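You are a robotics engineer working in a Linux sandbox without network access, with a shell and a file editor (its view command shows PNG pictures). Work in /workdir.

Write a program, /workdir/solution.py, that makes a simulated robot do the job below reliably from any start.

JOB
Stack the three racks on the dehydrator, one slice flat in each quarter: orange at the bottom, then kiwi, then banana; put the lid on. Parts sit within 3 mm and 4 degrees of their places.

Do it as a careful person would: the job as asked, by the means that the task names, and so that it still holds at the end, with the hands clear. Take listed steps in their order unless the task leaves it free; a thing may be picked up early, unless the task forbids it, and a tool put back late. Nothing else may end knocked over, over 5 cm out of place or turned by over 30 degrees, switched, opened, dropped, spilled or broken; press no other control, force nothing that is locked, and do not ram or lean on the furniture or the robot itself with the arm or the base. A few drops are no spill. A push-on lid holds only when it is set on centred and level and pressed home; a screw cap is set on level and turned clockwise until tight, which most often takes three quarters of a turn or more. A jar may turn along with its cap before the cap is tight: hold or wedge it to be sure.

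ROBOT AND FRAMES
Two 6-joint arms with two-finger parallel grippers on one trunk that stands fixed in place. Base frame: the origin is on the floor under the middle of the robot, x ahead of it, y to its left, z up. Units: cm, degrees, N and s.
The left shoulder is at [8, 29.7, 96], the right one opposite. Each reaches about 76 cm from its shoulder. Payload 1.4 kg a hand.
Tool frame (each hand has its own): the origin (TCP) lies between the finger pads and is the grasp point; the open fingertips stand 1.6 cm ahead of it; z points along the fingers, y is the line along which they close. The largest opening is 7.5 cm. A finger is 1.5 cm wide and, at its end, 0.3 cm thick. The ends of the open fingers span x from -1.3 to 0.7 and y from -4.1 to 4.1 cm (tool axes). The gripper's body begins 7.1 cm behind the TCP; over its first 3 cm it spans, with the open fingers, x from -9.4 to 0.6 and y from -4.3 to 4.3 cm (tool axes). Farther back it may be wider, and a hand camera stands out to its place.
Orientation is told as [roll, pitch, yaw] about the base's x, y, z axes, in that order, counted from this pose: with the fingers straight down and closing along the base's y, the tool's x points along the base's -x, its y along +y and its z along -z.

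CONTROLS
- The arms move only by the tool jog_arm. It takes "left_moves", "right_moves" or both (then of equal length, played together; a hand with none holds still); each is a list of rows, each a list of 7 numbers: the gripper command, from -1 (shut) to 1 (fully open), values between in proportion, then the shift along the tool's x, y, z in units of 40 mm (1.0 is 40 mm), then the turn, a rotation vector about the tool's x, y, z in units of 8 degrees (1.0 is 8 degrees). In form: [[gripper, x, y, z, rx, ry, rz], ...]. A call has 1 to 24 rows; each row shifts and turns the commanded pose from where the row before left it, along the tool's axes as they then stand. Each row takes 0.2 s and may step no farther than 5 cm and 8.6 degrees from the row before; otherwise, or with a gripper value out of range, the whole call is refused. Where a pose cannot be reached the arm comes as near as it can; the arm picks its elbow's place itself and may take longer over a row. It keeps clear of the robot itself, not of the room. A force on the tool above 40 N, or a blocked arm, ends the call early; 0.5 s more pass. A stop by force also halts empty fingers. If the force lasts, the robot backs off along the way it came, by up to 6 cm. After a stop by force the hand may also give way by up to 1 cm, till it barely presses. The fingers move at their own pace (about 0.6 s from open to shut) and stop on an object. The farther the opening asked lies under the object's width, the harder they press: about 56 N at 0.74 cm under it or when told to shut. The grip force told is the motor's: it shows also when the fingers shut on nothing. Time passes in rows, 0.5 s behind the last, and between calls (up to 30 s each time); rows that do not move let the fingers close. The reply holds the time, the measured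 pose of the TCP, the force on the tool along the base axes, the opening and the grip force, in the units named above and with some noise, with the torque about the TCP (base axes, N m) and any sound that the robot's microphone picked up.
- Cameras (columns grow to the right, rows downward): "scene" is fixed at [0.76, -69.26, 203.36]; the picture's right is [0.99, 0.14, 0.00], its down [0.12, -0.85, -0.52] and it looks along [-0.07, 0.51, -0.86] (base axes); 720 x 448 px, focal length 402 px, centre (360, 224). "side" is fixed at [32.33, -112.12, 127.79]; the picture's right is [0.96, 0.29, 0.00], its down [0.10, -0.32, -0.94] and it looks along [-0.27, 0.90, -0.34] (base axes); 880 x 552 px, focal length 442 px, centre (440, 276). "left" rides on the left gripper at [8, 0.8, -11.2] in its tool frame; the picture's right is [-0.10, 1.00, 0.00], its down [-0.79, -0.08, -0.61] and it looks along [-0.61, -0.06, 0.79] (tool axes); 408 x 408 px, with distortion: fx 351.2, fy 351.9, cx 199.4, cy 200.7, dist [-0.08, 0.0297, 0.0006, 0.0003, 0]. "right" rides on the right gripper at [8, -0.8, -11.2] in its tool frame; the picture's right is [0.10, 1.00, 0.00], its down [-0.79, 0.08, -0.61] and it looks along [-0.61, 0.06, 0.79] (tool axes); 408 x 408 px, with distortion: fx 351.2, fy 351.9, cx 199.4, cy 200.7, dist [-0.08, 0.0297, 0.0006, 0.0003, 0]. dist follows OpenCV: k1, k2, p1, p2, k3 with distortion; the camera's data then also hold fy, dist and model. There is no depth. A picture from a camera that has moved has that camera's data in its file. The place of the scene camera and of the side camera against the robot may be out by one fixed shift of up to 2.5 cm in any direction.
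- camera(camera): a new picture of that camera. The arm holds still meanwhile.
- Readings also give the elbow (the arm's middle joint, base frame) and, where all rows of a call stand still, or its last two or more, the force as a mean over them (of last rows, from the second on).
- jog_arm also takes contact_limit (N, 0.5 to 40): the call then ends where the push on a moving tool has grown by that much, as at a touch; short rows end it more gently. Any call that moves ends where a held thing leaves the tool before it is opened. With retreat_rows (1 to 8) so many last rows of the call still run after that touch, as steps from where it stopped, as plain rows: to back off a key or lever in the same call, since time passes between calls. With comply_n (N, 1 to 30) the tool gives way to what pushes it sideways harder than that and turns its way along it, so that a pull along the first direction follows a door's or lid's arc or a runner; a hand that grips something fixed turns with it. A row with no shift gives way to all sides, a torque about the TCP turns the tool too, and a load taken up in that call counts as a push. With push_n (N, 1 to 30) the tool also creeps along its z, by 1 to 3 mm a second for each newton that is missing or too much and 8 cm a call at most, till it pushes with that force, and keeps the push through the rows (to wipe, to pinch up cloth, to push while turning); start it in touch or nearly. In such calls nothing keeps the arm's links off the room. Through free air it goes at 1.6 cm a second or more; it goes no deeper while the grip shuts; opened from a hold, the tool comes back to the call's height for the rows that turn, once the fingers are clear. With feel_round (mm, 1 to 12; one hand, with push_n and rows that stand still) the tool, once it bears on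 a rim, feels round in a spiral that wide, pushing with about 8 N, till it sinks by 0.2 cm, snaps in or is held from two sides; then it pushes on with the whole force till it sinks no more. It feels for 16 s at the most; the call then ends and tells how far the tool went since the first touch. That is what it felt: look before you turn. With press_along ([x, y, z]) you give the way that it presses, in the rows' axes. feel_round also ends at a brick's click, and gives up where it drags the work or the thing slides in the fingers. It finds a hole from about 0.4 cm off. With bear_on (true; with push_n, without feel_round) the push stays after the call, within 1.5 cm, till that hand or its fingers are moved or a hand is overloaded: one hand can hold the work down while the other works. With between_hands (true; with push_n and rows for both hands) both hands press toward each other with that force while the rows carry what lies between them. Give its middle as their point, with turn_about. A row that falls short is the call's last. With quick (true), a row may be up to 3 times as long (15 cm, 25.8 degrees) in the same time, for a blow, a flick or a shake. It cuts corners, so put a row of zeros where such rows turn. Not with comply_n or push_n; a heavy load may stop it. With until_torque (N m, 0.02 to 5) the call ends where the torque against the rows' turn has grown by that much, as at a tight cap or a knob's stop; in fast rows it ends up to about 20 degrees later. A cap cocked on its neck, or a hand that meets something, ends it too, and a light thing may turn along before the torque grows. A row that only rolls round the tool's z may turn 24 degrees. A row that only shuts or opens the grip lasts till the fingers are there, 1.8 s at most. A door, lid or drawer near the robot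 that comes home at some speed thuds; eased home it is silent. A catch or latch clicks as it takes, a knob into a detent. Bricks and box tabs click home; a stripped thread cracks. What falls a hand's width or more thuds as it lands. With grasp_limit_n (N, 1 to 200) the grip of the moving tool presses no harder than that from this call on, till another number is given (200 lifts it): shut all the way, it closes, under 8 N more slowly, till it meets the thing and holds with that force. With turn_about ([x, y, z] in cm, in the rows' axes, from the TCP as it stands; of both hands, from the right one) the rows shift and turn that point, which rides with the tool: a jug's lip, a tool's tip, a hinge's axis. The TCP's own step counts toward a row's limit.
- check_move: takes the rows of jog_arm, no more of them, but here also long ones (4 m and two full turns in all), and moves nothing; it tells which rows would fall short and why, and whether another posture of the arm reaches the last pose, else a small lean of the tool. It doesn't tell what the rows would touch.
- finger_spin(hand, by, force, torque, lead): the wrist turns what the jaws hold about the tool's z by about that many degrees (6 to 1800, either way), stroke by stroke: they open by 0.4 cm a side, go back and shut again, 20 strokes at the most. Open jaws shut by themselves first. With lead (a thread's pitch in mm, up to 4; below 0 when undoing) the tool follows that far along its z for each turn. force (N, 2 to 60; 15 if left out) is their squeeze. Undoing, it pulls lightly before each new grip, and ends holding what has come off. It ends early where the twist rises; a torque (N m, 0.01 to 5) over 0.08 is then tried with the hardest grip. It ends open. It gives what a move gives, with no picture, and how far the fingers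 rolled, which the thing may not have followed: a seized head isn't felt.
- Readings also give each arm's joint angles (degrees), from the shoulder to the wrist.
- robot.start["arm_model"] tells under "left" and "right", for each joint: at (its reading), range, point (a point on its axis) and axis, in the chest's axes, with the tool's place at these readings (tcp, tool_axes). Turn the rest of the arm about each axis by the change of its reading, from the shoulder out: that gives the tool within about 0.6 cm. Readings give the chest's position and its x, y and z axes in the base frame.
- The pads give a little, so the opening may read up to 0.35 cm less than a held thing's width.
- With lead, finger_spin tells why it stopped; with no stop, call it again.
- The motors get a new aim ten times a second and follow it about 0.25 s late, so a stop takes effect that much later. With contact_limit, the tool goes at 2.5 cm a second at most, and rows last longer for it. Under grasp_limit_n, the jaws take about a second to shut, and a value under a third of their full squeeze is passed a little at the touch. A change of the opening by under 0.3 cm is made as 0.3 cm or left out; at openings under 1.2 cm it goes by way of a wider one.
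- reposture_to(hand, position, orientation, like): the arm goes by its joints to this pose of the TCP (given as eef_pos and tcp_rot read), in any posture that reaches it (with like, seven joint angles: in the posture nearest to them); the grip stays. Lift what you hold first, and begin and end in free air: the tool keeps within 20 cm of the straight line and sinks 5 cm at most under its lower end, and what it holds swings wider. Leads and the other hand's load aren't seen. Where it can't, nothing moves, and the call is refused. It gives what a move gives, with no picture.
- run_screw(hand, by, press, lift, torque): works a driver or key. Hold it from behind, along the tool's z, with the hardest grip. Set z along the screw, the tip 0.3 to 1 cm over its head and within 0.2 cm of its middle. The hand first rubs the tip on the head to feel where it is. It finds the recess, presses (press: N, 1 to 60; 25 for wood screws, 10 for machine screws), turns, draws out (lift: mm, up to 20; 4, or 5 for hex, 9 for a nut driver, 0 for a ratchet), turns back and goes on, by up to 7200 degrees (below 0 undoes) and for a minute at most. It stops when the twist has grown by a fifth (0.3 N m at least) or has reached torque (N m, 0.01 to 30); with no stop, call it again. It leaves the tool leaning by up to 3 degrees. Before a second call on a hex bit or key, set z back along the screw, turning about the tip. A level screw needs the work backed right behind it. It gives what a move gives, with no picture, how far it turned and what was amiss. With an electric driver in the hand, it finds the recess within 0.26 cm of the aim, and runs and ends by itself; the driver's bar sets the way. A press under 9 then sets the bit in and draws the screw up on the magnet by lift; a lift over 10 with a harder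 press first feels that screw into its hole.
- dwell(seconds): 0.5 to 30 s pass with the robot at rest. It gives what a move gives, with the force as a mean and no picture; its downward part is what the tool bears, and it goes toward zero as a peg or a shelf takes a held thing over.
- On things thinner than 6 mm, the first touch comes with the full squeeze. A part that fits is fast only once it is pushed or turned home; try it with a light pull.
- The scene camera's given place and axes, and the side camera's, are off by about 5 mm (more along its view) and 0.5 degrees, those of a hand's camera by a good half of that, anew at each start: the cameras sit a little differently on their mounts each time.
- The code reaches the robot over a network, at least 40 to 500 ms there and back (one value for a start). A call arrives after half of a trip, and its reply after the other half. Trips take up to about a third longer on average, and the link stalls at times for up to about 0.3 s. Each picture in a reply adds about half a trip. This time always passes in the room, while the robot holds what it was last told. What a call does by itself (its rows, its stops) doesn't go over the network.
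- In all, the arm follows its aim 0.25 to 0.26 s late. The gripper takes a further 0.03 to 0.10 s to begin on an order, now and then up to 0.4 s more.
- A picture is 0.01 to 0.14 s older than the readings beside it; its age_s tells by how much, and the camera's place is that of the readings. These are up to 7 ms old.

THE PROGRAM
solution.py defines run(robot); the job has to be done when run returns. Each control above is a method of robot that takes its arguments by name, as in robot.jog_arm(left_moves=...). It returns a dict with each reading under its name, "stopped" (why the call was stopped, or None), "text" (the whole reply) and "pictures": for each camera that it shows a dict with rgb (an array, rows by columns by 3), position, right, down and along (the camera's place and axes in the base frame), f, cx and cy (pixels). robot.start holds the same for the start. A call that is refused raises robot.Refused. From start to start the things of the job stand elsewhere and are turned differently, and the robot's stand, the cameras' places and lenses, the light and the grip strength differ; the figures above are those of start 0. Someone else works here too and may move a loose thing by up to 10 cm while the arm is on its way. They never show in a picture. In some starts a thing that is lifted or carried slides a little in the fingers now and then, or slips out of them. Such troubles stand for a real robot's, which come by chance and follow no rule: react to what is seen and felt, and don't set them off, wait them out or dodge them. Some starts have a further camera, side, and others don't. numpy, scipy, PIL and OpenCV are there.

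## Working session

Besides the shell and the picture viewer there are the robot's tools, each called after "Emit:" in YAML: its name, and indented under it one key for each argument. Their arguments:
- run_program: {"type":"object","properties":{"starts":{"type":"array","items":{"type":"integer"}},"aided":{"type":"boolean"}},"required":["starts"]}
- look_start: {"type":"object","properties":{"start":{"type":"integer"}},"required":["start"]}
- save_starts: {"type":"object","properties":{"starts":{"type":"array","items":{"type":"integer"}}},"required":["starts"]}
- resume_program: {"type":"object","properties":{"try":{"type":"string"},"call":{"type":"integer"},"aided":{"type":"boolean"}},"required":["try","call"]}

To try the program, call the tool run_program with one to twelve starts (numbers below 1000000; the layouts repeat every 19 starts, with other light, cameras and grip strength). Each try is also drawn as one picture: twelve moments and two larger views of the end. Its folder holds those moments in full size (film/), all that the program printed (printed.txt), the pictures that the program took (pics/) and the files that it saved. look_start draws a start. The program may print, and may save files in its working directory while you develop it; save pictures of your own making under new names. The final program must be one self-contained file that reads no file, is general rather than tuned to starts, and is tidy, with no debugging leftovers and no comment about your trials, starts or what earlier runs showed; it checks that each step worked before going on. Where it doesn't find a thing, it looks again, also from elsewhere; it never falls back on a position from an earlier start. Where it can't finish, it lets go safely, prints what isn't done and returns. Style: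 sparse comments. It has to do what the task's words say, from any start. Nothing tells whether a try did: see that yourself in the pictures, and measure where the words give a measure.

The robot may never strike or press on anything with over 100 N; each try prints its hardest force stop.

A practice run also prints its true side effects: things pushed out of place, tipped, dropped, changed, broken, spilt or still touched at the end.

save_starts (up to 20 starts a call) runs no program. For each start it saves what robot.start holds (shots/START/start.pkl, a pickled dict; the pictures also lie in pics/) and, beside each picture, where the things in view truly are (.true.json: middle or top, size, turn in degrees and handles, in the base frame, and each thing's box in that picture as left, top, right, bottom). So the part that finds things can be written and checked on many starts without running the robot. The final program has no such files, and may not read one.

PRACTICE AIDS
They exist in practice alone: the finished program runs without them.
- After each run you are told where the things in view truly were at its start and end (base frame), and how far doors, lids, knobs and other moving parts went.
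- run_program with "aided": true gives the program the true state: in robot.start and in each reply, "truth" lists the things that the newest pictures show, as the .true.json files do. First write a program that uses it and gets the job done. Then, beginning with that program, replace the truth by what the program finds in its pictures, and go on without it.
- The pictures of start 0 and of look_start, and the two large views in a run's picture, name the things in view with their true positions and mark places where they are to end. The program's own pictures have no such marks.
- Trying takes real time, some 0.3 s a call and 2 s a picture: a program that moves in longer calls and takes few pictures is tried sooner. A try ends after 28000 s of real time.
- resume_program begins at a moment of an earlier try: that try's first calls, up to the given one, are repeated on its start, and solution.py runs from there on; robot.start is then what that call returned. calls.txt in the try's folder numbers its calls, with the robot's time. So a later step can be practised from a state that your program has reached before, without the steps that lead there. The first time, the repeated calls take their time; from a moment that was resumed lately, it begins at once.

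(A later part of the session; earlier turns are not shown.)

```bash
cd /workdir && cat src/arm.py src/room.py
```

```text
# ---------------------------------------------------------------- the arms

class Trouble(Exception):
    """A step did not work out."""


def reading(reply, hand):
    spin = Rotation.from_euler("xyz", reply[f"{hand}_tcp_rot"], degrees=True).as_matrix()
    return pose(spin @ FINGERS_DOWN, reply[f"{hand}_eef_pos"])


def camera_frame(picture):
    axes = np.array([picture["right"], picture["down"], picture["along"]]).T
    return pose(Rotation.from_matrix(axes).as_matrix(), picture["position"])


class Arm:
    """Moves one hand in true poses; `errors` holds what its readings are out by (joints, foot, tool)."""

    OPEN, UNLIMITED = 7.5, 200
    SPREAD = np.concatenate([np.radians([1.5, 1.5, 1.5, 3, 3, 3]), [0.7] * 3, np.radians([0.7] * 3),
                             [0.4] * 3, np.radians([1.5] * 3)])

    def __init__(self, robot, hand):
        start = robot.start
        self.robot, self.hand, self.reply = robot, hand, start
        self.kin = Kinematics(start["arm_model"][hand], pose(np.array(start["chest axes"]).T, start["chest position"]))
        self.errors = np.zeros(18)
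        self.aim = self.read
        self.lag = np.zeros(6)
        self.opening = self.OPEN
        self.cast = np.ones(3, np.float32)
        self.held = None
        self.mount = inv(self.read) @ camera_frame(start["pictures"][hand])

    @property
    def read(self):
        return reading(self.reply, self.hand)

    @property
    def gap(self):
        return self.reply[f"{self.hand}_finger_gap"]

    @property
    def tool(self):
        return self.locate(self.read)[0]

    @property
    def load(self):
        return apply(self.held[1], shell(self.held[0].kind)) if self.held else np.zeros((0, 3))

    def locate(self, read):
        """The true pose for a reading, and the frames of the links."""
        joints = self.kin.inverse(read)[0]
        foot = pose(None, self.kin.foot)
        root = nudge(foot, self.errors[6:12]) @ inv(foot)
        links = [root @ frame for frame in self.kin.frames(joints + np.degrees(self.errors[:6]))]
        tool = links[-1] @ inv(self.kin.frames(joints)[-1]) @ read
        return nudge(tool, self.errors[12:]), links

    def sway(self, read, frame):
        """The true pose for a reading, and how each error moves a frame that rides on the hand."""
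        tool, links = self.locate(read)
        frame = tool @ frame

        def about(centre, axis):
            return [*np.cross(axis, frame[:3, 3] - centre), *axis]

        columns = [about(apply(link, point), link[:3, :3] @ axis)
                   for link, point, axis in zip(links, self.kin.points, self.kin.axes)]
        for centre, axes in ((self.kin.foot, np.eye(3)), (tool[:3, 3], tool[:3, :3].T)):
            columns += [[*axis, 0, 0, 0] for axis in axes] + [about(centre, axis) for axis in axes]
        return frame, np.kron(np.eye(2), frame[:3, :3].T) @ np.array(columns).T

    def reading_for(self, tool, rounds=3):
        read = tool
        for _ in range(rounds):
            read = read @ inv(self.locate(read)[0]) @ tool
        return read

    def margin(self, tool):
        return self.kin.margin(self.reading_for(tool, 1))

    def send(self, aims, **options):
        """Commands a list of poses, one to a row. Gives the reason if the robot stopped early."""
        for first in range(0, len(aims), 24):
            path = [self.aim, *aims[first:first + 24]]
            steps = [twist_between(a, b) for a, b in zip(path, path[1:])]
            rows = [[2 * self.opening / self.OPEN - 1, *(step[:3] / 4).tolist(), *(np.degrees(step[3:]) / 8).tolist()]
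                    for step in steps]
            self.reply = self.robot.jog_arm(**{f"{self.hand}_moves": rows}, **options)
            self.aim = path[-1]
            if self.reply["stopped"]:
                passed = [between(a, b, share) for a, b in zip(path, path[1:]) for share in np.linspace(0, 1, 21)]
                self.aim = min(passed, key=lambda aim: np.dot(distance(aim, self.read), (1, 0.1)))
                return self.reply["stopped"]
        return None

    def move(self, *goals, step=3.0, rest=0, **options):
        """Goes along straight lines through true poses."""
        aims, last = [], self.aim
        for goal in goals:
            aim = nudge(self.reading_for(goal), self.lag)
            far, angle = distance(last, aim)
            count = max(1, math.ceil(far / step), math.ceil(angle / min(2.4 * step, 7)))
            aims += [between(last, aim, (k + 1) / count) for k in range(count)]
            last = aim
        return self.send(aims + [last] * rest, **options)

    def settle(self, goal, within=0.13, tries=5):
        """Takes up what friction and sag leave between the command and the reading."""
        for attempt in range(tries):
            miss = twist_between(self.tool, goal)
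            if max(np.linalg.norm(miss[:3]), 10 * np.linalg.norm(miss[3:])) < within * (1 + attempt / 6):
                break
            self.lag = np.clip(self.lag + 0.7 * miss, -np.repeat([1.5, 0.06], 3), np.repeat([1.5, 0.06], 3))
            if self.move(goal, rest=1):
                raise Trouble(f"the {self.hand} arm was stopped")
        if distance(self.tool, goal)[0] > within + 0.6:
            raise Trouble(f"the {self.hand} hand fell short")

    def grip(self, opening, force=None):
        self.opening = min(opening, self.OPEN)
        self.send([self.aim] * 2, **({"grasp_limit_n": force} if force else {}))
        return self.gap

    def holds(self):
        """Whether the part that was taken still keeps the jaws apart."""
        for _ in range(3 if self.held else 0):
            if self.gap > self.opening + 0.22 or self.reply[f"{self.hand}_grasp_force"] > 0.5:
                return self.gap < self.held[0].kind.width + 0.25
            self.send([self.aim])
        return False

    def shoot(self):
        return self.robot.camera(camera=self.hand)["pictures"][self.hand], self.read, self.gap

    def view(self, picture, read, gap):
        view = View(picture, self.locate(read)[0] @ self.mount, self.cast)
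        view.arm, view.read = self, read
        hide_hand(view, self.mount, gap)
        return view

    def look(self):
        return self.view(*self.shoot())


# ---------------------------------------------------------------- calibration from what the hands see

class Place:
    """Where a part rests, level, until it is moved. `height` is that of its origin over the table."""

    def __init__(self, kind, frame, height=None):
        self.kind, self.height = kind, height or getattr(kind, "origin", 0.0)
        self.sighting = self.in_rack = None
        self.put(frame)

    def put(self, frame):
        self.frame = levelled(frame)

    @property
    def centre(self):
        return self.frame[:3, 3]

    @property
    def yaw(self):
        return heading(self.frame[:3, 0])

    @property
    def seen(self):
        """Its pose, tilt included, by the latest picture."""
        if self.sighting is None:
            return self.frame
        arm, read, local = self.sighting
        return arm.locate(read)[0] @ arm.mount @ local

    @property
    def likely(self):
        """Its pose by the latest picture, with the distance drawn toward that of its known height."""
        seen = self.seen
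        if self.sighting is None:
            return seen
        eye = (seen @ inv(self.sighting[2]))[:3, 3]
        return pose(self.frame[:3, :3], on_ray(eye, seen[:3, 3], (seen[2, 3] + self.centre[2]) / 2))


class Calibration:
    """Fits the errors of both arms, the table's height and the parts' places to all sightings."""

    PLAY = math.radians(0.12)

    def __init__(self, arms, table):
        self.arms, self.table = arms, table
        self.sightings, self.places, self.doubt = [], [], None

    def compare(self, place, arm, read, local, blur):
        """What a sighting misses its place by, how that depends on the unknowns, and its noise."""
        frame, sway = arm.sway(read, arm.mount @ local)
        own = 18 * len(self.arms)
        slope = np.zeros((6, own + 1 + 3 * len(self.places)))
        slope[:, 18 * self.arms.index(arm):][:, :18] = sway
        slope[2, own] = -1
        slope[[0, 1, 5], own + 1 + 3 * self.places.index(place) + np.arange(3)] = -1
        return twist_between(place.frame, frame), slope, blur + self.PLAY ** 2 * sway[:, :6] @ sway[:, :6].T

    def add(self, place, fit):
        sighting = (place, fit.view.arm, fit.view.read, fit.local, np.linalg.inv(fit.info + fit.prior))
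        if place in self.places:
            miss, slope, noise = self.compare(*sighting)
            level = np.ix_([0, 1, 5], [0, 1, 5])
            doubt = (slope @ self.doubt @ slope.T + noise)[level] + np.diag([0.05, 0.05, 0.003]) ** 2
            if miss[[0, 1, 5]] @ np.linalg.solve(doubt, miss[[0, 1, 5]]) > 25:
                note("moved", place.kind.name, miss)
                self.release(place)
        if place not in self.places:
            place.put(fit.frame)
            self.places.append(place)
        self.sightings.append(sighting)
        self.solve()

    def release(self, place):
        """Keeps the sightings of a part that leaves its place."""
        if place in self.places:
            former = self.places[self.places.index(place)] = Place(place.kind, place.frame, place.height)
            self.sightings = [(former if seen is place else seen, *rest) for seen, *rest in self.sightings]

    def solve(self):
        own = 18 * len(self.arms)
        stiffness = np.concatenate([Arm.SPREAD] * len(self.arms) + [np.full(1 + 3 * len(self.places), 20.0)]) ** -2.0
        for leniency in (400, 25, 25):
            normal, pull = np.diag(stiffness), np.zeros(len(stiffness))
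            pull[:own] = stiffness[:own] * np.concatenate([arm.errors for arm in self.arms])
            for place in self.places:
                place.frame[2, 3] = self.table + place.height
            for sighting in self.sightings:
                miss, slope, noise = self.compare(*sighting)
                weight = np.linalg.inv(noise)
                weight /= 1 + miss @ weight @ miss / leniency
                normal += slope.T @ weight @ slope
                pull += slope.T @ weight @ miss
            self.doubt = np.linalg.inv(normal)
            step = -self.doubt @ pull
            for arm, change in zip(self.arms, step[:own].reshape(-1, 18)):
                arm.errors = arm.errors + change
            self.table += step[own]
            for place, (x, y, yaw) in zip(self.places, step[own + 1:].reshape(-1, 3)):
                place.frame = nudge(place.frame, np.array([x, y, step[own], 0, 0, yaw]))


# ---------------------------------------------------------------- keeping clear of things

PAD = np.array([0.1, 0.0, 1.25])
FINGER_SECTIONS = np.array([[1.6, -0.42, 0.3], [-0.95, -2.2, 0.74], [-4.1, -4.8, 2.1], [-6.15, -9.4, 2.4]])
HAND = np.array([[8.7, 0, -12.1, 1.9], *[[x, 0, -12.1, 0.8] for x in (0, 1.5, 3, 4.5, 6)],
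                 *[[x, y, -7.7, 1.6] for x in (-1, -4.4, -7.8) for y in np.linspace(-3.8, 3.8, 5)],
                 *[[-4.4, 0, z, 3.8] for z in (-11, -14)], [-4.4, 0, -16.6, 5.0]])


def fingers(gap):
    depths = np.array([1.6, 1.2, 0.8, 0.3, -0.3, -0.95, -1.6, -2.2, -2.8, -3.4, -4.1, -4.8, -5.5, -6.15])
    back, thick = (np.interp(-depths, -FINGER_SECTIONS[:, 0], FINGER_SECTIONS[:, k]) for k in (1, 2))
    return np.vstack([np.column_stack([x + 0 * depths, side * (gap / 2 + y + 0 * depths), depths])
                      for x in (0.65, back) for y in (0, thick) for side in (-1, 1)])


def grasp_pose(point, yaw, lean):
    """The pads round an upright line, with the lowest corner of the fingers level with a point on it."""
    tool = tool_pose((0, 0, 0), yaw, lean)
    lowest = apply(tool, FINGER_BACK[:2])[:, 2].min()
    return shifted(tool, point - np.array([*apply(tool, PAD)[:2], lowest]))


def backed(tool, by):
    return tool @ pose(None, [0, 0, -by])


def shell(kind):
    """Points on the underside of a part, in its own axes."""
    if isinstance(kind, Fruit):
        return circle(kind.radius, -kind.origin, 12)
    return square_grid(np.linspace(-HALF, HALF, 9), -kind.origin)


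class Room:
    """The table, all that stands on it and the plate that bears the arms, as upright solids."""

    STAND = [0, 0, 89, 1, 0, 15.3, 45, 0, False]

    def __init__(self, places, table):
        self.table = table
        rows = [[*apply(place.frame, [x, y, top]), *place.frame[:2, 0], half_x, half_y, radius, floor]
                for place in places for x, y, half_x, half_y, radius, top, floor in place.kind.solids]
        self.solids = np.array([[0, 0, table, 1, 0, 500, 500, 0, True], self.STAND, *rows], float)

    def distances(self, points):
        x, y, top, cos, sin, half_x, half_y, radius, _ = self.solids.T
        dx, dy = points[:, :1] - x, points[:, 1:2] - y
        u, v = abs(dx * cos + dy * sin) - half_x, abs(dy * cos - dx * sin) - half_y
        aside = np.hypot(np.maximum(u, 0), np.maximum(v, 0)) + np.minimum(np.maximum(u, v), 0) - radius
        above = points[:, 2:] - top
        return np.hypot(np.maximum(aside, 0), np.maximum(above, 0)) + np.minimum(np.maximum(aside, above), 0)

    def hides(self, eye, point, margin=0.3):
        """Whether something tall stands between a camera and a point."""
        distances = self.distances(np.linspace(point + 0.5 * UP, eye, 40))
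        return bool((distances[:, self.solids[:, 2] > point[2] + 1.5] < margin).any())

    def clearance(self, arm, tool, gap=None, load=None):
        """The least distance from a hand, its forearm and its load to anything."""
        near = np.vstack([fingers(arm.gap if gap is None else gap), arm.load if load is None else load])
        links = arm.kin.frames(arm.kin.inverse(tool)[0])
        forearm = np.linspace(apply(links[2], arm.kin.points[3]), apply(links[2], arm.kin.points[2]), 6)
        balls = np.vstack([apply(tool, HAND[:, :3]), forearm])
        radii = np.concatenate([HAND[:, 3], np.full(6, 5.0)])
        return min((self.distances(apply(tool, near)) + self.solids[:, -1]).min(),
                   (self.distances(balls).min(axis=1) - radii).min())

    def route(self, arm, goal):
        """Poses that lead up, round the shoulder and down to a goal, no higher than need be."""
        start, foot = arm.tool, arm.kin.foot * [1, 1, 0]
        floor = [min(2.0, self.clearance(arm, end) - 0.2) for end in (start, goal)]
        reach = min(0.3, arm.margin(start) - 0.2, arm.margin(goal) - 0.2)

        def drawn_in(tool):
            for _ in range(25):
                if arm.margin(tool) >= reach:
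                    break
                tool = shifted(tool, turn(heading(tool[:3, 3] - foot)) @ [-0.7, 0, 0])
            return tool

        def line(a, b):
            count = math.ceil(distance(a, b)[0] / 2)
            return [between(a, b, (k + 1) / count) for k in range(count)]

        def arc(a, b):
            swivels = [heading(end[:3, 3] - foot) for end in (a, b)]
            a, b = (pose(turn(-swivel)) @ shifted(end, -foot) for end, swivel in zip((a, b), swivels))
            sweep = wrap(swivels[1] - swivels[0])
            far, angle = distance(a, b)
            count = math.ceil(max(math.hypot(far, math.radians(sweep) * max(a[0, 3], b[0, 3])) / 2.8, (angle + abs(sweep)) / 6.5, 1))
            return [drawn_in(pose(turn(swivels[0] + sweep * share), foot) @ between(a, b, share))
                    for share in np.arange(1, count + 1) / count]

        for height in self.table + np.arange(0, 40, 2.0):
            if 0 < height - self.table and height <= min(start[2, 3], goal[2, 3]):
                continue
            tops = [drawn_in(shifted(end, UP * max(height - end[2, 3], 0))) for end in (start, goal)]
            legs = line(start, tops[0]), arc(*tops), line(tops[1], goal)
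            needs = floor[0], 2.0, floor[1]
            if all(self.clearance(arm, tool) >= min(need, max(floor) + 1.5) and arm.margin(tool) >= reach - 0.3
                   for leg, need in zip(legs, needs) for tool in leg):
                return [tool for leg in legs for tool in leg]
        raise Trouble(f"the {arm.hand} arm has no free way")

    def viewpoints(self, arm, point, away, turned=0.0, slant=0.0):
        """Free poses from which the hand's camera has a point that far off, the steepest first."""
        ray = arm.mount[:3, :3] @ rot([math.radians(10), 0, 0]) @ UP
        radial, found = heading(point - arm.kin.foot), []
        for lean, yaw, roll in itertools.product(range(-15, 60, 5), (0, -15, 15, -30, 30), (0, -90, 90)):
            tool = tool_pose((0, 0, 0), radial + turned + yaw, lean) @ pose(turn(roll))
            flat = math.degrees(math.acos(-tool[2, :3] @ ray))
            cost = abs(flat - 28 - slant) + 3 * max(flat - 55, 0) + 0.4 * abs(yaw) + 0.3 * abs(roll)
            found += [(cost + 60 * abs(stretch - 1), shifted(tool, point - apply(tool, arm.mount[:3, 3] + stretch * away * ray)))
                      for stretch in (1.0, 0.85, 1.2, 1.45)]
        for _, tool in sorted(found, key=lambda entry: entry[0]):
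            if arm.margin(tool) > 1 and self.clearance(arm, tool) > 2.5:
                yield tool
```

```bash
cd /workdir && cat src/table.py src/plan.py
```

```text
# ---------------------------------------------------------------- knowing where things are

class Table:
    """What the robot knows about the table, and the looking that keeps it up to date."""

    USUAL_HEIGHTS = (74, 78, 70, 82, 66)
    NEAR, FAR = np.array([29, 25, 0]), np.array([47, 23, 17])

    def __init__(self, robot):
        self.left, self.right = self.arms = [Arm(robot, hand) for hand in ("left", "right")]
        self.calibration = Calibration(self.arms, float(self.USUAL_HEIGHTS[0]))
        self.stack, self.loose, self.hints, self.mishaps, self.tray = [], [], [], [], None
        self.shots = {arm: [(robot.start["pictures"][arm.hand], arm.read, arm.gap)] for arm in self.arms}
        self.given_mounts = {arm: arm.mount for arm in self.arms}
        for arm in self.arms:
            self.find_mount(arm)

    @property
    def height(self):
        return self.calibration.table

    @property
    def top(self):
        return self.stack[-1]

    def all(self, kind):
        return [place for place in self.loose if place.kind is kind]

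    def slices(self):
        return [place for place in self.loose if isinstance(place.kind, Fruit)]

    def room(self, *without):
        places = self.stack + self.loose + [self.tray]
        return Room([place for place in places if place and place not in without], self.height)

    def over_stack(self, point, half=HALF):
        return np.abs(apply(inv(self.top.frame), point)[:2]).max() < half

    def find_mount(self, arm):
        mount, share = find_mount([shot[0] for shot in self.shots[arm]], self.given_mounts[arm], Arm.OPEN)
        note("mount", arm.hand, share, mount[:3, 3] - self.given_mounts[arm][:3, 3])
        if share > 0.4:
            arm.mount = mount

    # -- moving about

    def station(self, arm, swivel, out, up, lean):
        return pose(turn(swivel), arm.kin.foot * [1, 1, 0]) @ tool_pose((out, 0, self.height + up), 0, lean)

    def park(self, arm):
        goal = self.station(arm, 50 if arm is self.left else -50, 27, 25, 0)
        if distance(arm.tool, goal)[0] > 4:
            self.travel(arm, self.room().route(arm, goal))

    def travel(self, arm, path):
        arm.lag = np.zeros(6)
        if arm.move(*path, step=3.3, rest=1, **({} if arm.held else {"grasp_limit_n": Arm.UNLIMITED})):
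            raise Trouble(f"the {arm.hand} arm was stopped on its way")
        arm.aim = between(arm.aim, arm.read, 0.3)

    def go(self, arm, goal):
        path = self.room().route(arm, goal)
        self.park(self.right if arm is self.left else self.left)
        self.travel(arm, path)

    def face(self, arm, point, away, **how):
        """Brings a hand's camera to look at a point."""
        room, arm.opening = self.room(), Arm.OPEN
        for tool in itertools.islice(room.viewpoints(arm, point, away, **how), 6):
            try:
                path = room.route(arm, tool)
            except Trouble:
                continue
            self.park(self.right if arm is self.left else self.left)
            return self.travel(arm, path)
        raise Trouble(f"the {arm.hand} camera finds no view")

    def nearer_arm(self, point):
        return min(self.arms, key=lambda arm: apart(arm.kin.foot, point))

    # -- measuring the square parts

    def sight(self, place, view, within=3.0):
        """Measures a part near where it is thought to be."""
        def guesses():
            yield place.seen
            for _, frame in spot(place.kind, view, place.centre, within)[:4]:
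                yield frame

        view = copy.copy(view)
        for other in self.slices():
            if apart(other.centre, place.centre) < 13 and other.centre[2] > place.centre[2]:
                view.hide_slice(other.kind, other.seen)
        others = [other for other in self.all(place.kind) + self.stack if other is not place and other.kind is place.kind]
        for guess in guesses():
            fit = place.kind.measure(view, guess)
            if (fit and abs(fit.frame[2, 3] - place.centre[2]) < (7 if place.kind is Base else 2.5)
                    and all(np.linalg.norm((other.centre - fit.frame[:3, 3]) / [5, 5, 1.6]) > 1 for other in others)):
                return fit.turned_toward(place.yaw, 90)
        return None

    def learn(self, place, fit):
        place.sighting = fit.view.arm, fit.view.read, fit.local
        self.calibration.add(place, fit)
        for other in self.slices():
            if place is self.top and other.sighting and other.sighting[1] is fit.view.read and self.over_stack(other.centre):
                other.in_rack = on_ray(fit.eye, (inv(fit.local) @ other.sighting[2])[:3, 3], other.kind.origin)
            if other.in_rack is None:
                other.frame[:3, 3] = *other.seen[:2, 3], self.height + other.height
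            else:
                other.frame[:3, 3] = apply(self.top.frame, other.in_rack)

    def update(self, place, fit):
        """Takes in a sighting of a part that may lie on something else."""
        if tilt(fit.frame) < 3 and abs(fit.frame[2, 3] - self.height - place.height) < 0.8:
            return self.learn(place, fit)
        self.calibration.release(place)
        place.sighting, place.frame = (fit.view.arm, fit.view.read, fit.local), fit.frame
        note("askew", place.kind.name, fit.frame[:3, 3], tilt(fit.frame))

    def inspect(self, place, arm, ways=((24, 0, 0), (30, 25, 10), (20, -25, 15)), within=11.0):
        """Looks at a part, from elsewhere if need be. Gives the fit, or None if the part is not there."""
        for away, turned, slant in ways:
            self.face(arm, place.centre, away, turned=turned, slant=slant)
            view = arm.look()
            if place is self.top:
                self.notice_slices(view, place.centre, HALF)
            fit = self.sight(place, view, within)
            if fit:
                return fit
        return None

    # -- the first survey

    def sweep(self, arm, swivels, ring):
        arm.opening = Arm.OPEN
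        for swivel in swivels:
            self.go(arm, self.station(arm, swivel, *ring))
            self.shots[arm].append(arm.shoot())
            yield arm.view(*self.shots[arm][-1])

    def spread(self, view, height):
        """The middle of the patch of table that a picture shows."""
        return np.array([*(view.frame[:3, 3] + 30 * view.frame[:3, 2])[:2], self.height + height])

    def find_base(self):
        views = itertools.chain((arm.view(*self.shots[arm][0]) for arm in self.arms),
                                self.sweep(self.left, (-25, 0, 25, 50, -50), (33, 25, 8)),
                                self.sweep(self.right, (25, 0, -25), (33, 25, 8)))
        for view in views:
            for height in self.USUAL_HEIGHTS:
                centre = self.spread(view, Base.origin + height - self.height)
                for _, guess in spot(Base, view, centre, 28, least=0.45)[:2]:
                    fit = Base.measure(view, guess)
                    if fit and tilt(fit.frame) < 12:
                        self.calibration.table = fit.frame[2, 3] - Base.origin
                        self.stack = [Place(Base, fit.frame)]
                        return self.learn(self.stack[0], fit)
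        raise Trouble("the dehydrator was not found")

    def calibrate(self, arm):
        base, good = self.stack[0], 0
        for away, turned, slant in ((27, 0, 0), (22, 35, 10), (30, -35, 20), (20, 0, 25), (32, 15, 0), (25, -15, 30)):
            self.face(arm, base.centre, away, turned=turned, slant=slant)
            self.shots[arm].append(arm.shoot())
            fit = self.sight(base, arm.view(*self.shots[arm][-1]), 11)
            note("base", arm.hand, *((fit.share, fit.count, twist_between(base.frame, fit.frame)) if fit else ()))
            if fit:
                good += 1
                arm.cast = arm.cast * Base.cast(fit) ** (1 / good)
                self.learn(base, fit)
            if good == 4:
                break
        if not good:
            raise Trouble(f"the {arm.hand} camera cannot measure the dehydrator")
        self.find_mount(arm)
        self.calibration.solve()

    def is_free(self, point):
        """Whether a square part could stand there, within reach and clear of the known ones."""
        squares = [place for place in self.stack + self.loose if not isinstance(place.kind, Fruit)]
        return (apart(self.nearer_arm(point).kin.foot, point) < 88
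                and all(apart(place.centre, point) > 16 for place in squares))

    def gather(self, kind, views):
        """Finds parts of a kind in wide views. Gives the points that these leave in doubt, the likeliest first."""
        doubtful = []
        for view in views:
            for score, guess in spot(kind, view, self.spread(view, kind.origin + 0.1), 30, least=0.33)[:4]:
                if not self.is_free(guess[:3, 3]):
                    continue
                fit = kind.measure(view, guess)
                if not fit or tilt(fit.frame) > 6 or abs(fit.frame[2, 3] - guess[2, 3]) > 2.5:
                    doubtful.append((score, guess[:3, 3]))
                elif self.is_free(fit.frame[:3, 3]):
                    note("found", kind.name, score, fit.share, fit.count, fit.frame[:3, 3], tilt(fit.frame))
                    self.loose.append(Place(kind, fit.frame))
                    self.learn(self.loose[-1], fit)
        return [point for _, point in sorted(doubtful, key=lambda entry: -entry[0])]

    def collect(self, kind, count, views):
        """Gathers parts from wide views, and looks straight at doubtful points while some are missing."""
        tried = []
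        for point in self.gather(kind, views):
            if len(self.all(kind)) < count and len(tried) < 5 and self.is_free(point) and all(apart(point, t) > 6 for t in tried):
                tried.append(point)
                arm = self.nearer_arm(point)
                share = np.clip((apart(arm.kin.foot, point) - 38) / 25, 0, 1.25)
                note("doubt", kind.name, point)
                self.gather(kind, self.sweep(arm, [heading(point - arm.kin.foot)], self.NEAR + share * (self.FAR - self.NEAR)))

    def scan(self, arm, shift=0):
        swivels = (np.arange(-25, 80, 25) if arm is self.left else np.arange(25, -30, -25)) + shift
        return [*self.sweep(arm, swivels, self.FAR), *self.sweep(arm, swivels[::-1], self.NEAR)]

    def search(self, kind, count):
        """Sweeps the table again, from other places than before, until enough parts of a kind are known."""
        for arm, shift in ((self.left, 12), (self.right, -12), (self.left, -30), (self.right, 20)):
            if len(self.all(kind)) >= count:
                return
            views = self.scan(arm, shift)
            if isinstance(kind, Fruit):
                for view in views:
                    self.notice_slices(view, self.spread(view, 0), 26, forget=False)
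            else:
                self.collect(kind, count, views)

    def survey(self):
        self.find_base()
        self.calibrate(self.left)
        self.collect(Rack, 3, self.scan(self.left))
        self.calibrate(self.right)
        self.collect(Lid, 1, self.scan(self.right) + [self.left.view(*shot) for shot in self.shots[self.left]])
        views = [arm.view(*shot) for arm in self.arms for shot in self.shots[arm]]
        self.find_tray(views)
        for view in views:
            self.notice_slices(view, self.spread(view, 0), 26, forget=False)

    # -- the tray and the slices

    def find_tray(self, views):
        middle = np.array([*self.stack[0].centre[:2], self.height + 0.9])
        blue = known = 0
        for view in views:
            above = Overhead(view, middle, 60)
            blue, known = blue + Tray.colour(above.rgb) * above.known, known + above.known
        labels, count = ndimage.label(ndimage.binary_opening(blue > 0.4 * np.maximum(known, 1), iterations=2))
        if count:
            cells = np.argwhere(labels == 1 + np.bincount(labels.ravel())[1:].argmax())
            centre, size, angle = cv2.minAreaRect((cells * CELL).astype(np.float32))
            frame = pose(turn(angle), [*(above.corner[:2] + centre), self.height])
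            self.tray = Place(Tray(*np.array(size) / 2), frame) if len(cells) * CELL ** 2 > 100 else None
            note("tray", frame[:3, 3], angle, size)

    def slices_in(self, fruit, view, centre, half):
        """Measures the slices of a fruit on the table, the tray and the top rack. Gives their fits and heights."""
        eye, room = view.frame[:3, 3], Room(self.stack, self.height)
        in_rack = self.top.kind is Rack and self.over_stack(centre, HALF + half)
        for floor in (Tray.floor, self.top.height) if in_rack else (Tray.floor,):
            for _, guess in spot_slices(fruit, view, np.array([*centre[:2], self.height + floor + fruit.origin]), half):
                point = guess[:3, 3]
                if room.hides(eye, point) or np.linalg.norm(point - eye) > 48 or self.over_stack(point) != (floor > Tray.floor):
                    continue
                around = view.colours(apply(guess, circle(fruit.radius + 1.0, -fruit.origin)))
                bare = floor == Tray.floor and Tray.colour(around / 255).sum() < 0.25 * len(around)
                guess = shifted(guess, -UP * floor * bare)
                fit = fruit.measure(view, guess)
                if fit and abs(fit.frame[2, 3] - guess[2, 3]) < 2:
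                    yield fit, guess[2, 3] - self.height

    def notice_slices(self, view, centre, half, forget=True):
        """Updates the loose slices from a picture."""
        eye, room = view.frame[:3, 3], Room(self.stack, self.height)
        for fruit in FRUITS:
            missed = [place for place in self.all(fruit) if forget and abs(place.centre - centre)[:2].max() < half - 1
                      and np.linalg.norm(place.centre - eye) < 40 and not room.hides(eye, place.centre, 0.6 * fruit.radius)
                      and view.shows(apply(place.frame, circle(fruit.radius + 0.5, 0)))]
            for fit, height in self.slices_in(fruit, view, centre, half):
                twins = [place for place in self.all(fruit) if np.linalg.norm(place.centre - fit.frame[:3, 3]) < 1.4 * fruit.radius]
                place = twins[0] if twins else Place(fruit, fit.frame)
                if not twins:
                    self.loose.append(place)
                if forget or not place.sighting or np.linalg.norm(fit.local[:3, 3]) < np.linalg.norm(place.sighting[2][:3, 3]):
                    place.sighting, place.height, place.in_rack = (view.arm, view.read, fit.local), height, None
                    place.put(pose(None, [*fit.frame[:2, 3], self.height + height]))
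                missed = [other for other in missed if other is not place]
            for place in missed:
                note("forget", fruit.name, place.centre)
                self.hints.append((fruit, place.centre))
            self.loose = [place for place in self.loose if place not in missed]


# ---------------------------------------------------------------- choosing how to hold a part

LEANS = np.arange(0, 58, 4)
YAWS = np.arange(0, 360, 10)
RELEASE, CLAW = 0.6, 1.3
NO_LOAD = np.zeros((0, 3))

Move = collections.namedtuple("Move", "merit arm part target yaw lean")
Pull = collections.namedtuple("Pull", "merit arm part start end")


def grasp_on(kind, frame, yaw, lean):
    return frame @ grasp_pose(kind.hold * UP, yaw, lean)


def merit(room, arm, tool, gap, rise):
    """How well a hand can work at a pose and rise from it; minus infinity where it cannot."""
    aside = abs(wrap(heading(tool[:3, 1]) - 90 - heading(tool[:3, 3] - arm.kin.foot)))
    if aside > 75 or arm.kin.margin(tool) < -3:
        return -math.inf
    margin = min(arm.margin(tool), arm.margin(shifted(tool, rise * UP)))
    clear = room.clearance(arm, tool, gap, NO_LOAD) if margin > 0.3 else 0
    return 0.25 * min(margin, 4) + 3 * min(clear, 1.0) - aside / 100 if clear > 0.2 else -math.inf


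def best(moves):
    return max((move for move in moves if move), key=lambda move: move.merit, default=None)


class Target:
    """Where a part is to go, told from the thing that will bear it."""

    def __init__(self, kind, support, local, exact=True):
        self.kind, self.support, self.local, self.exact = kind, support, local, exact
        self.hover = Rack.top + 1.2 if isinstance(kind, Fruit) else 2.4
        self.opening = kind.width + (RELEASE if isinstance(kind, Fruit) else kind.spare)

    @property
    def frame(self):
        return self.support.frame @ self.local

    @property
    def centre(self):
        return self.frame[:3, 3]

    def place(self):
        return Place(self.kind, self.frame, self.support.height + self.local[2, 3])


class Planner:
    """Rates the ways to take parts to targets while nothing moves."""

    def __init__(self, table):
        self.table = table
        self.merits = functools.lru_cache(maxsize=None)(self.merits)

    def merits(self, arm, where, without):
        kind, room = where.kind, self.table.room(without)
        gap, rise = (where.opening, where.hover) if isinstance(where, Target) else (kind.width + kind.spare, 1.5)
        tools = [grasp_on(kind, where.frame, yaw, lean) for lean in LEANS for yaw in YAWS]
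        return np.reshape([merit(room, arm, tool, gap, rise) - self.qualms(tool) for tool in tools], (len(LEANS), -1))

    def qualms(self, tool):
        """What speaks against a grasp like one that has failed."""
        return sum(2 * max(1 - np.dot(distance(tool, failed), (1 / 4, 1 / 50)), 0) for failed in self.table.mishaps)

    def is_free(self, target, part):
        points = apply(target.frame, shell(part.kind) + UP * (0.3 if isinstance(part.kind, Fruit) else 1.0))
        return self.table.room(part).distances(points).min() > 0.2

    def move(self, part, target):
        """The best grasp, by either hand, that serves both to pick a part up and to put it down."""
        round_part, moves = isinstance(part.kind, Fruit), []
        fold = 1 if round_part else len(YAWS) // 4
        cost = abs(LEANS - 12) / 30 + (np.where(LEANS > 42, math.inf, np.maximum(LEANS - 28, 0) / 10) if target.exact else 0)
        for arm in self.table.arms if self.is_free(target, part) else ():
            picks = self.merits(arm, part, part if round_part else None)
            if np.isfinite(picks).any():
                puts = self.merits(arm, target, part if apart(part.centre, target.centre) < 25 - 15 * round_part else None)
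                puts = np.tile(puts.reshape(len(LEANS), -1, fold).max(axis=1), len(YAWS) // fold)
                total = picks + puts - cost[:, None]
                row, column = np.unravel_index(total.argmax(), total.shape)
                moves.append(Move(total[row, column], arm, part, target, YAWS[column], LEANS[row]))
        return best(move for move in moves if np.isfinite(move.merit))

    def relay(self, part, stops, targets):
        """The first leg of the best way to any of the targets by way of a stop."""
        moves = []
        for stop in stops:
            first = self.move(part, stop)
            rested = stop.place()
            second = first and best(self.move(rested, target) for target in targets)
            if second:
                moves.append(first._replace(merit=min(first.merit + 2, second.merit)))
        return best(moves)

    @staticmethod
    def hooks(arm, part, way):
        """Where fingertips can draw a part along: worth, point, lean and the idle travel."""
        if part.kind is Rack:
            wall = 8.6 / np.abs(way @ part.frame[:3, :2]).max()
            for lean, inside, depth in itertools.product((28, 36, 44, 50, 55), (1.4, 2, 2.6, 3.2, 3.8), (1.2, 2.0)):
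                idle = inside - (depth - 0.3) * math.tan(math.radians(lean))
                yield depth - lean / 30 - idle, part.centre + (wall - inside) * way + (Rack.top - depth) * UP, lean, idle
        else:
            # Past some 44 degrees of lean the pads no longer touch the lid, only the smooth fingers do.
            for lean, inside in itertools.product((28, 33, 37, 40, 43, 47, 51), (0.8, 1.3, 2)):
                points = apply(part.frame, square_marks(HALF - inside, 0, 1, span=7, count=7)[:, :3])
                yield inside - (lean / 38) ** 6, min(points, key=lambda point: apart(point, arm.kin.foot)), lean, 0.8

    def pull(self, part):
        """The best way to draw a part closer, a rack by its near wall, the lid by its top."""
        arm, pulls = self.table.nearer_arm(part.centre), []
        room, others = self.table.room(), self.table.room(part)
        toward = heading(arm.kin.foot - part.centre)
        lengths = np.arange(0.5, np.clip(apart(arm.kin.foot, part.centre) - (56 if part.kind is Rack else 62), 6, 18), 0.5)
        for aside in range(-40, 41, 10):
            way = turn(toward + aside)[:, 0]
            underside = apply(part.frame, shell(part.kind)) + 0.9 * UP
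            length = np.cumprod([others.distances(underside + length * way).min() > 0.3 for length in lengths]).sum() / 2
            for worth, point, lean, idle in self.hooks(arm, part, way) if length >= 1 else ():
                yaw, gain = heading(point - arm.kin.foot), length * math.cos(math.radians(aside))
                start = grasp_pose(point, yaw, lean)
                end = grasp_pose(point + (length + idle) * way, yaw, lean if part.kind is Rack else max(lean - 1.5 * gain, 28))
                worth += gain / 2 + min(merit(room, arm, start, CLAW, 2), merit(others, arm, end, CLAW, 0))
                pulls.append(Pull(worth, arm, part, start, end))
        return best(pull for pull in pulls if np.isfinite(pull.merit))
```

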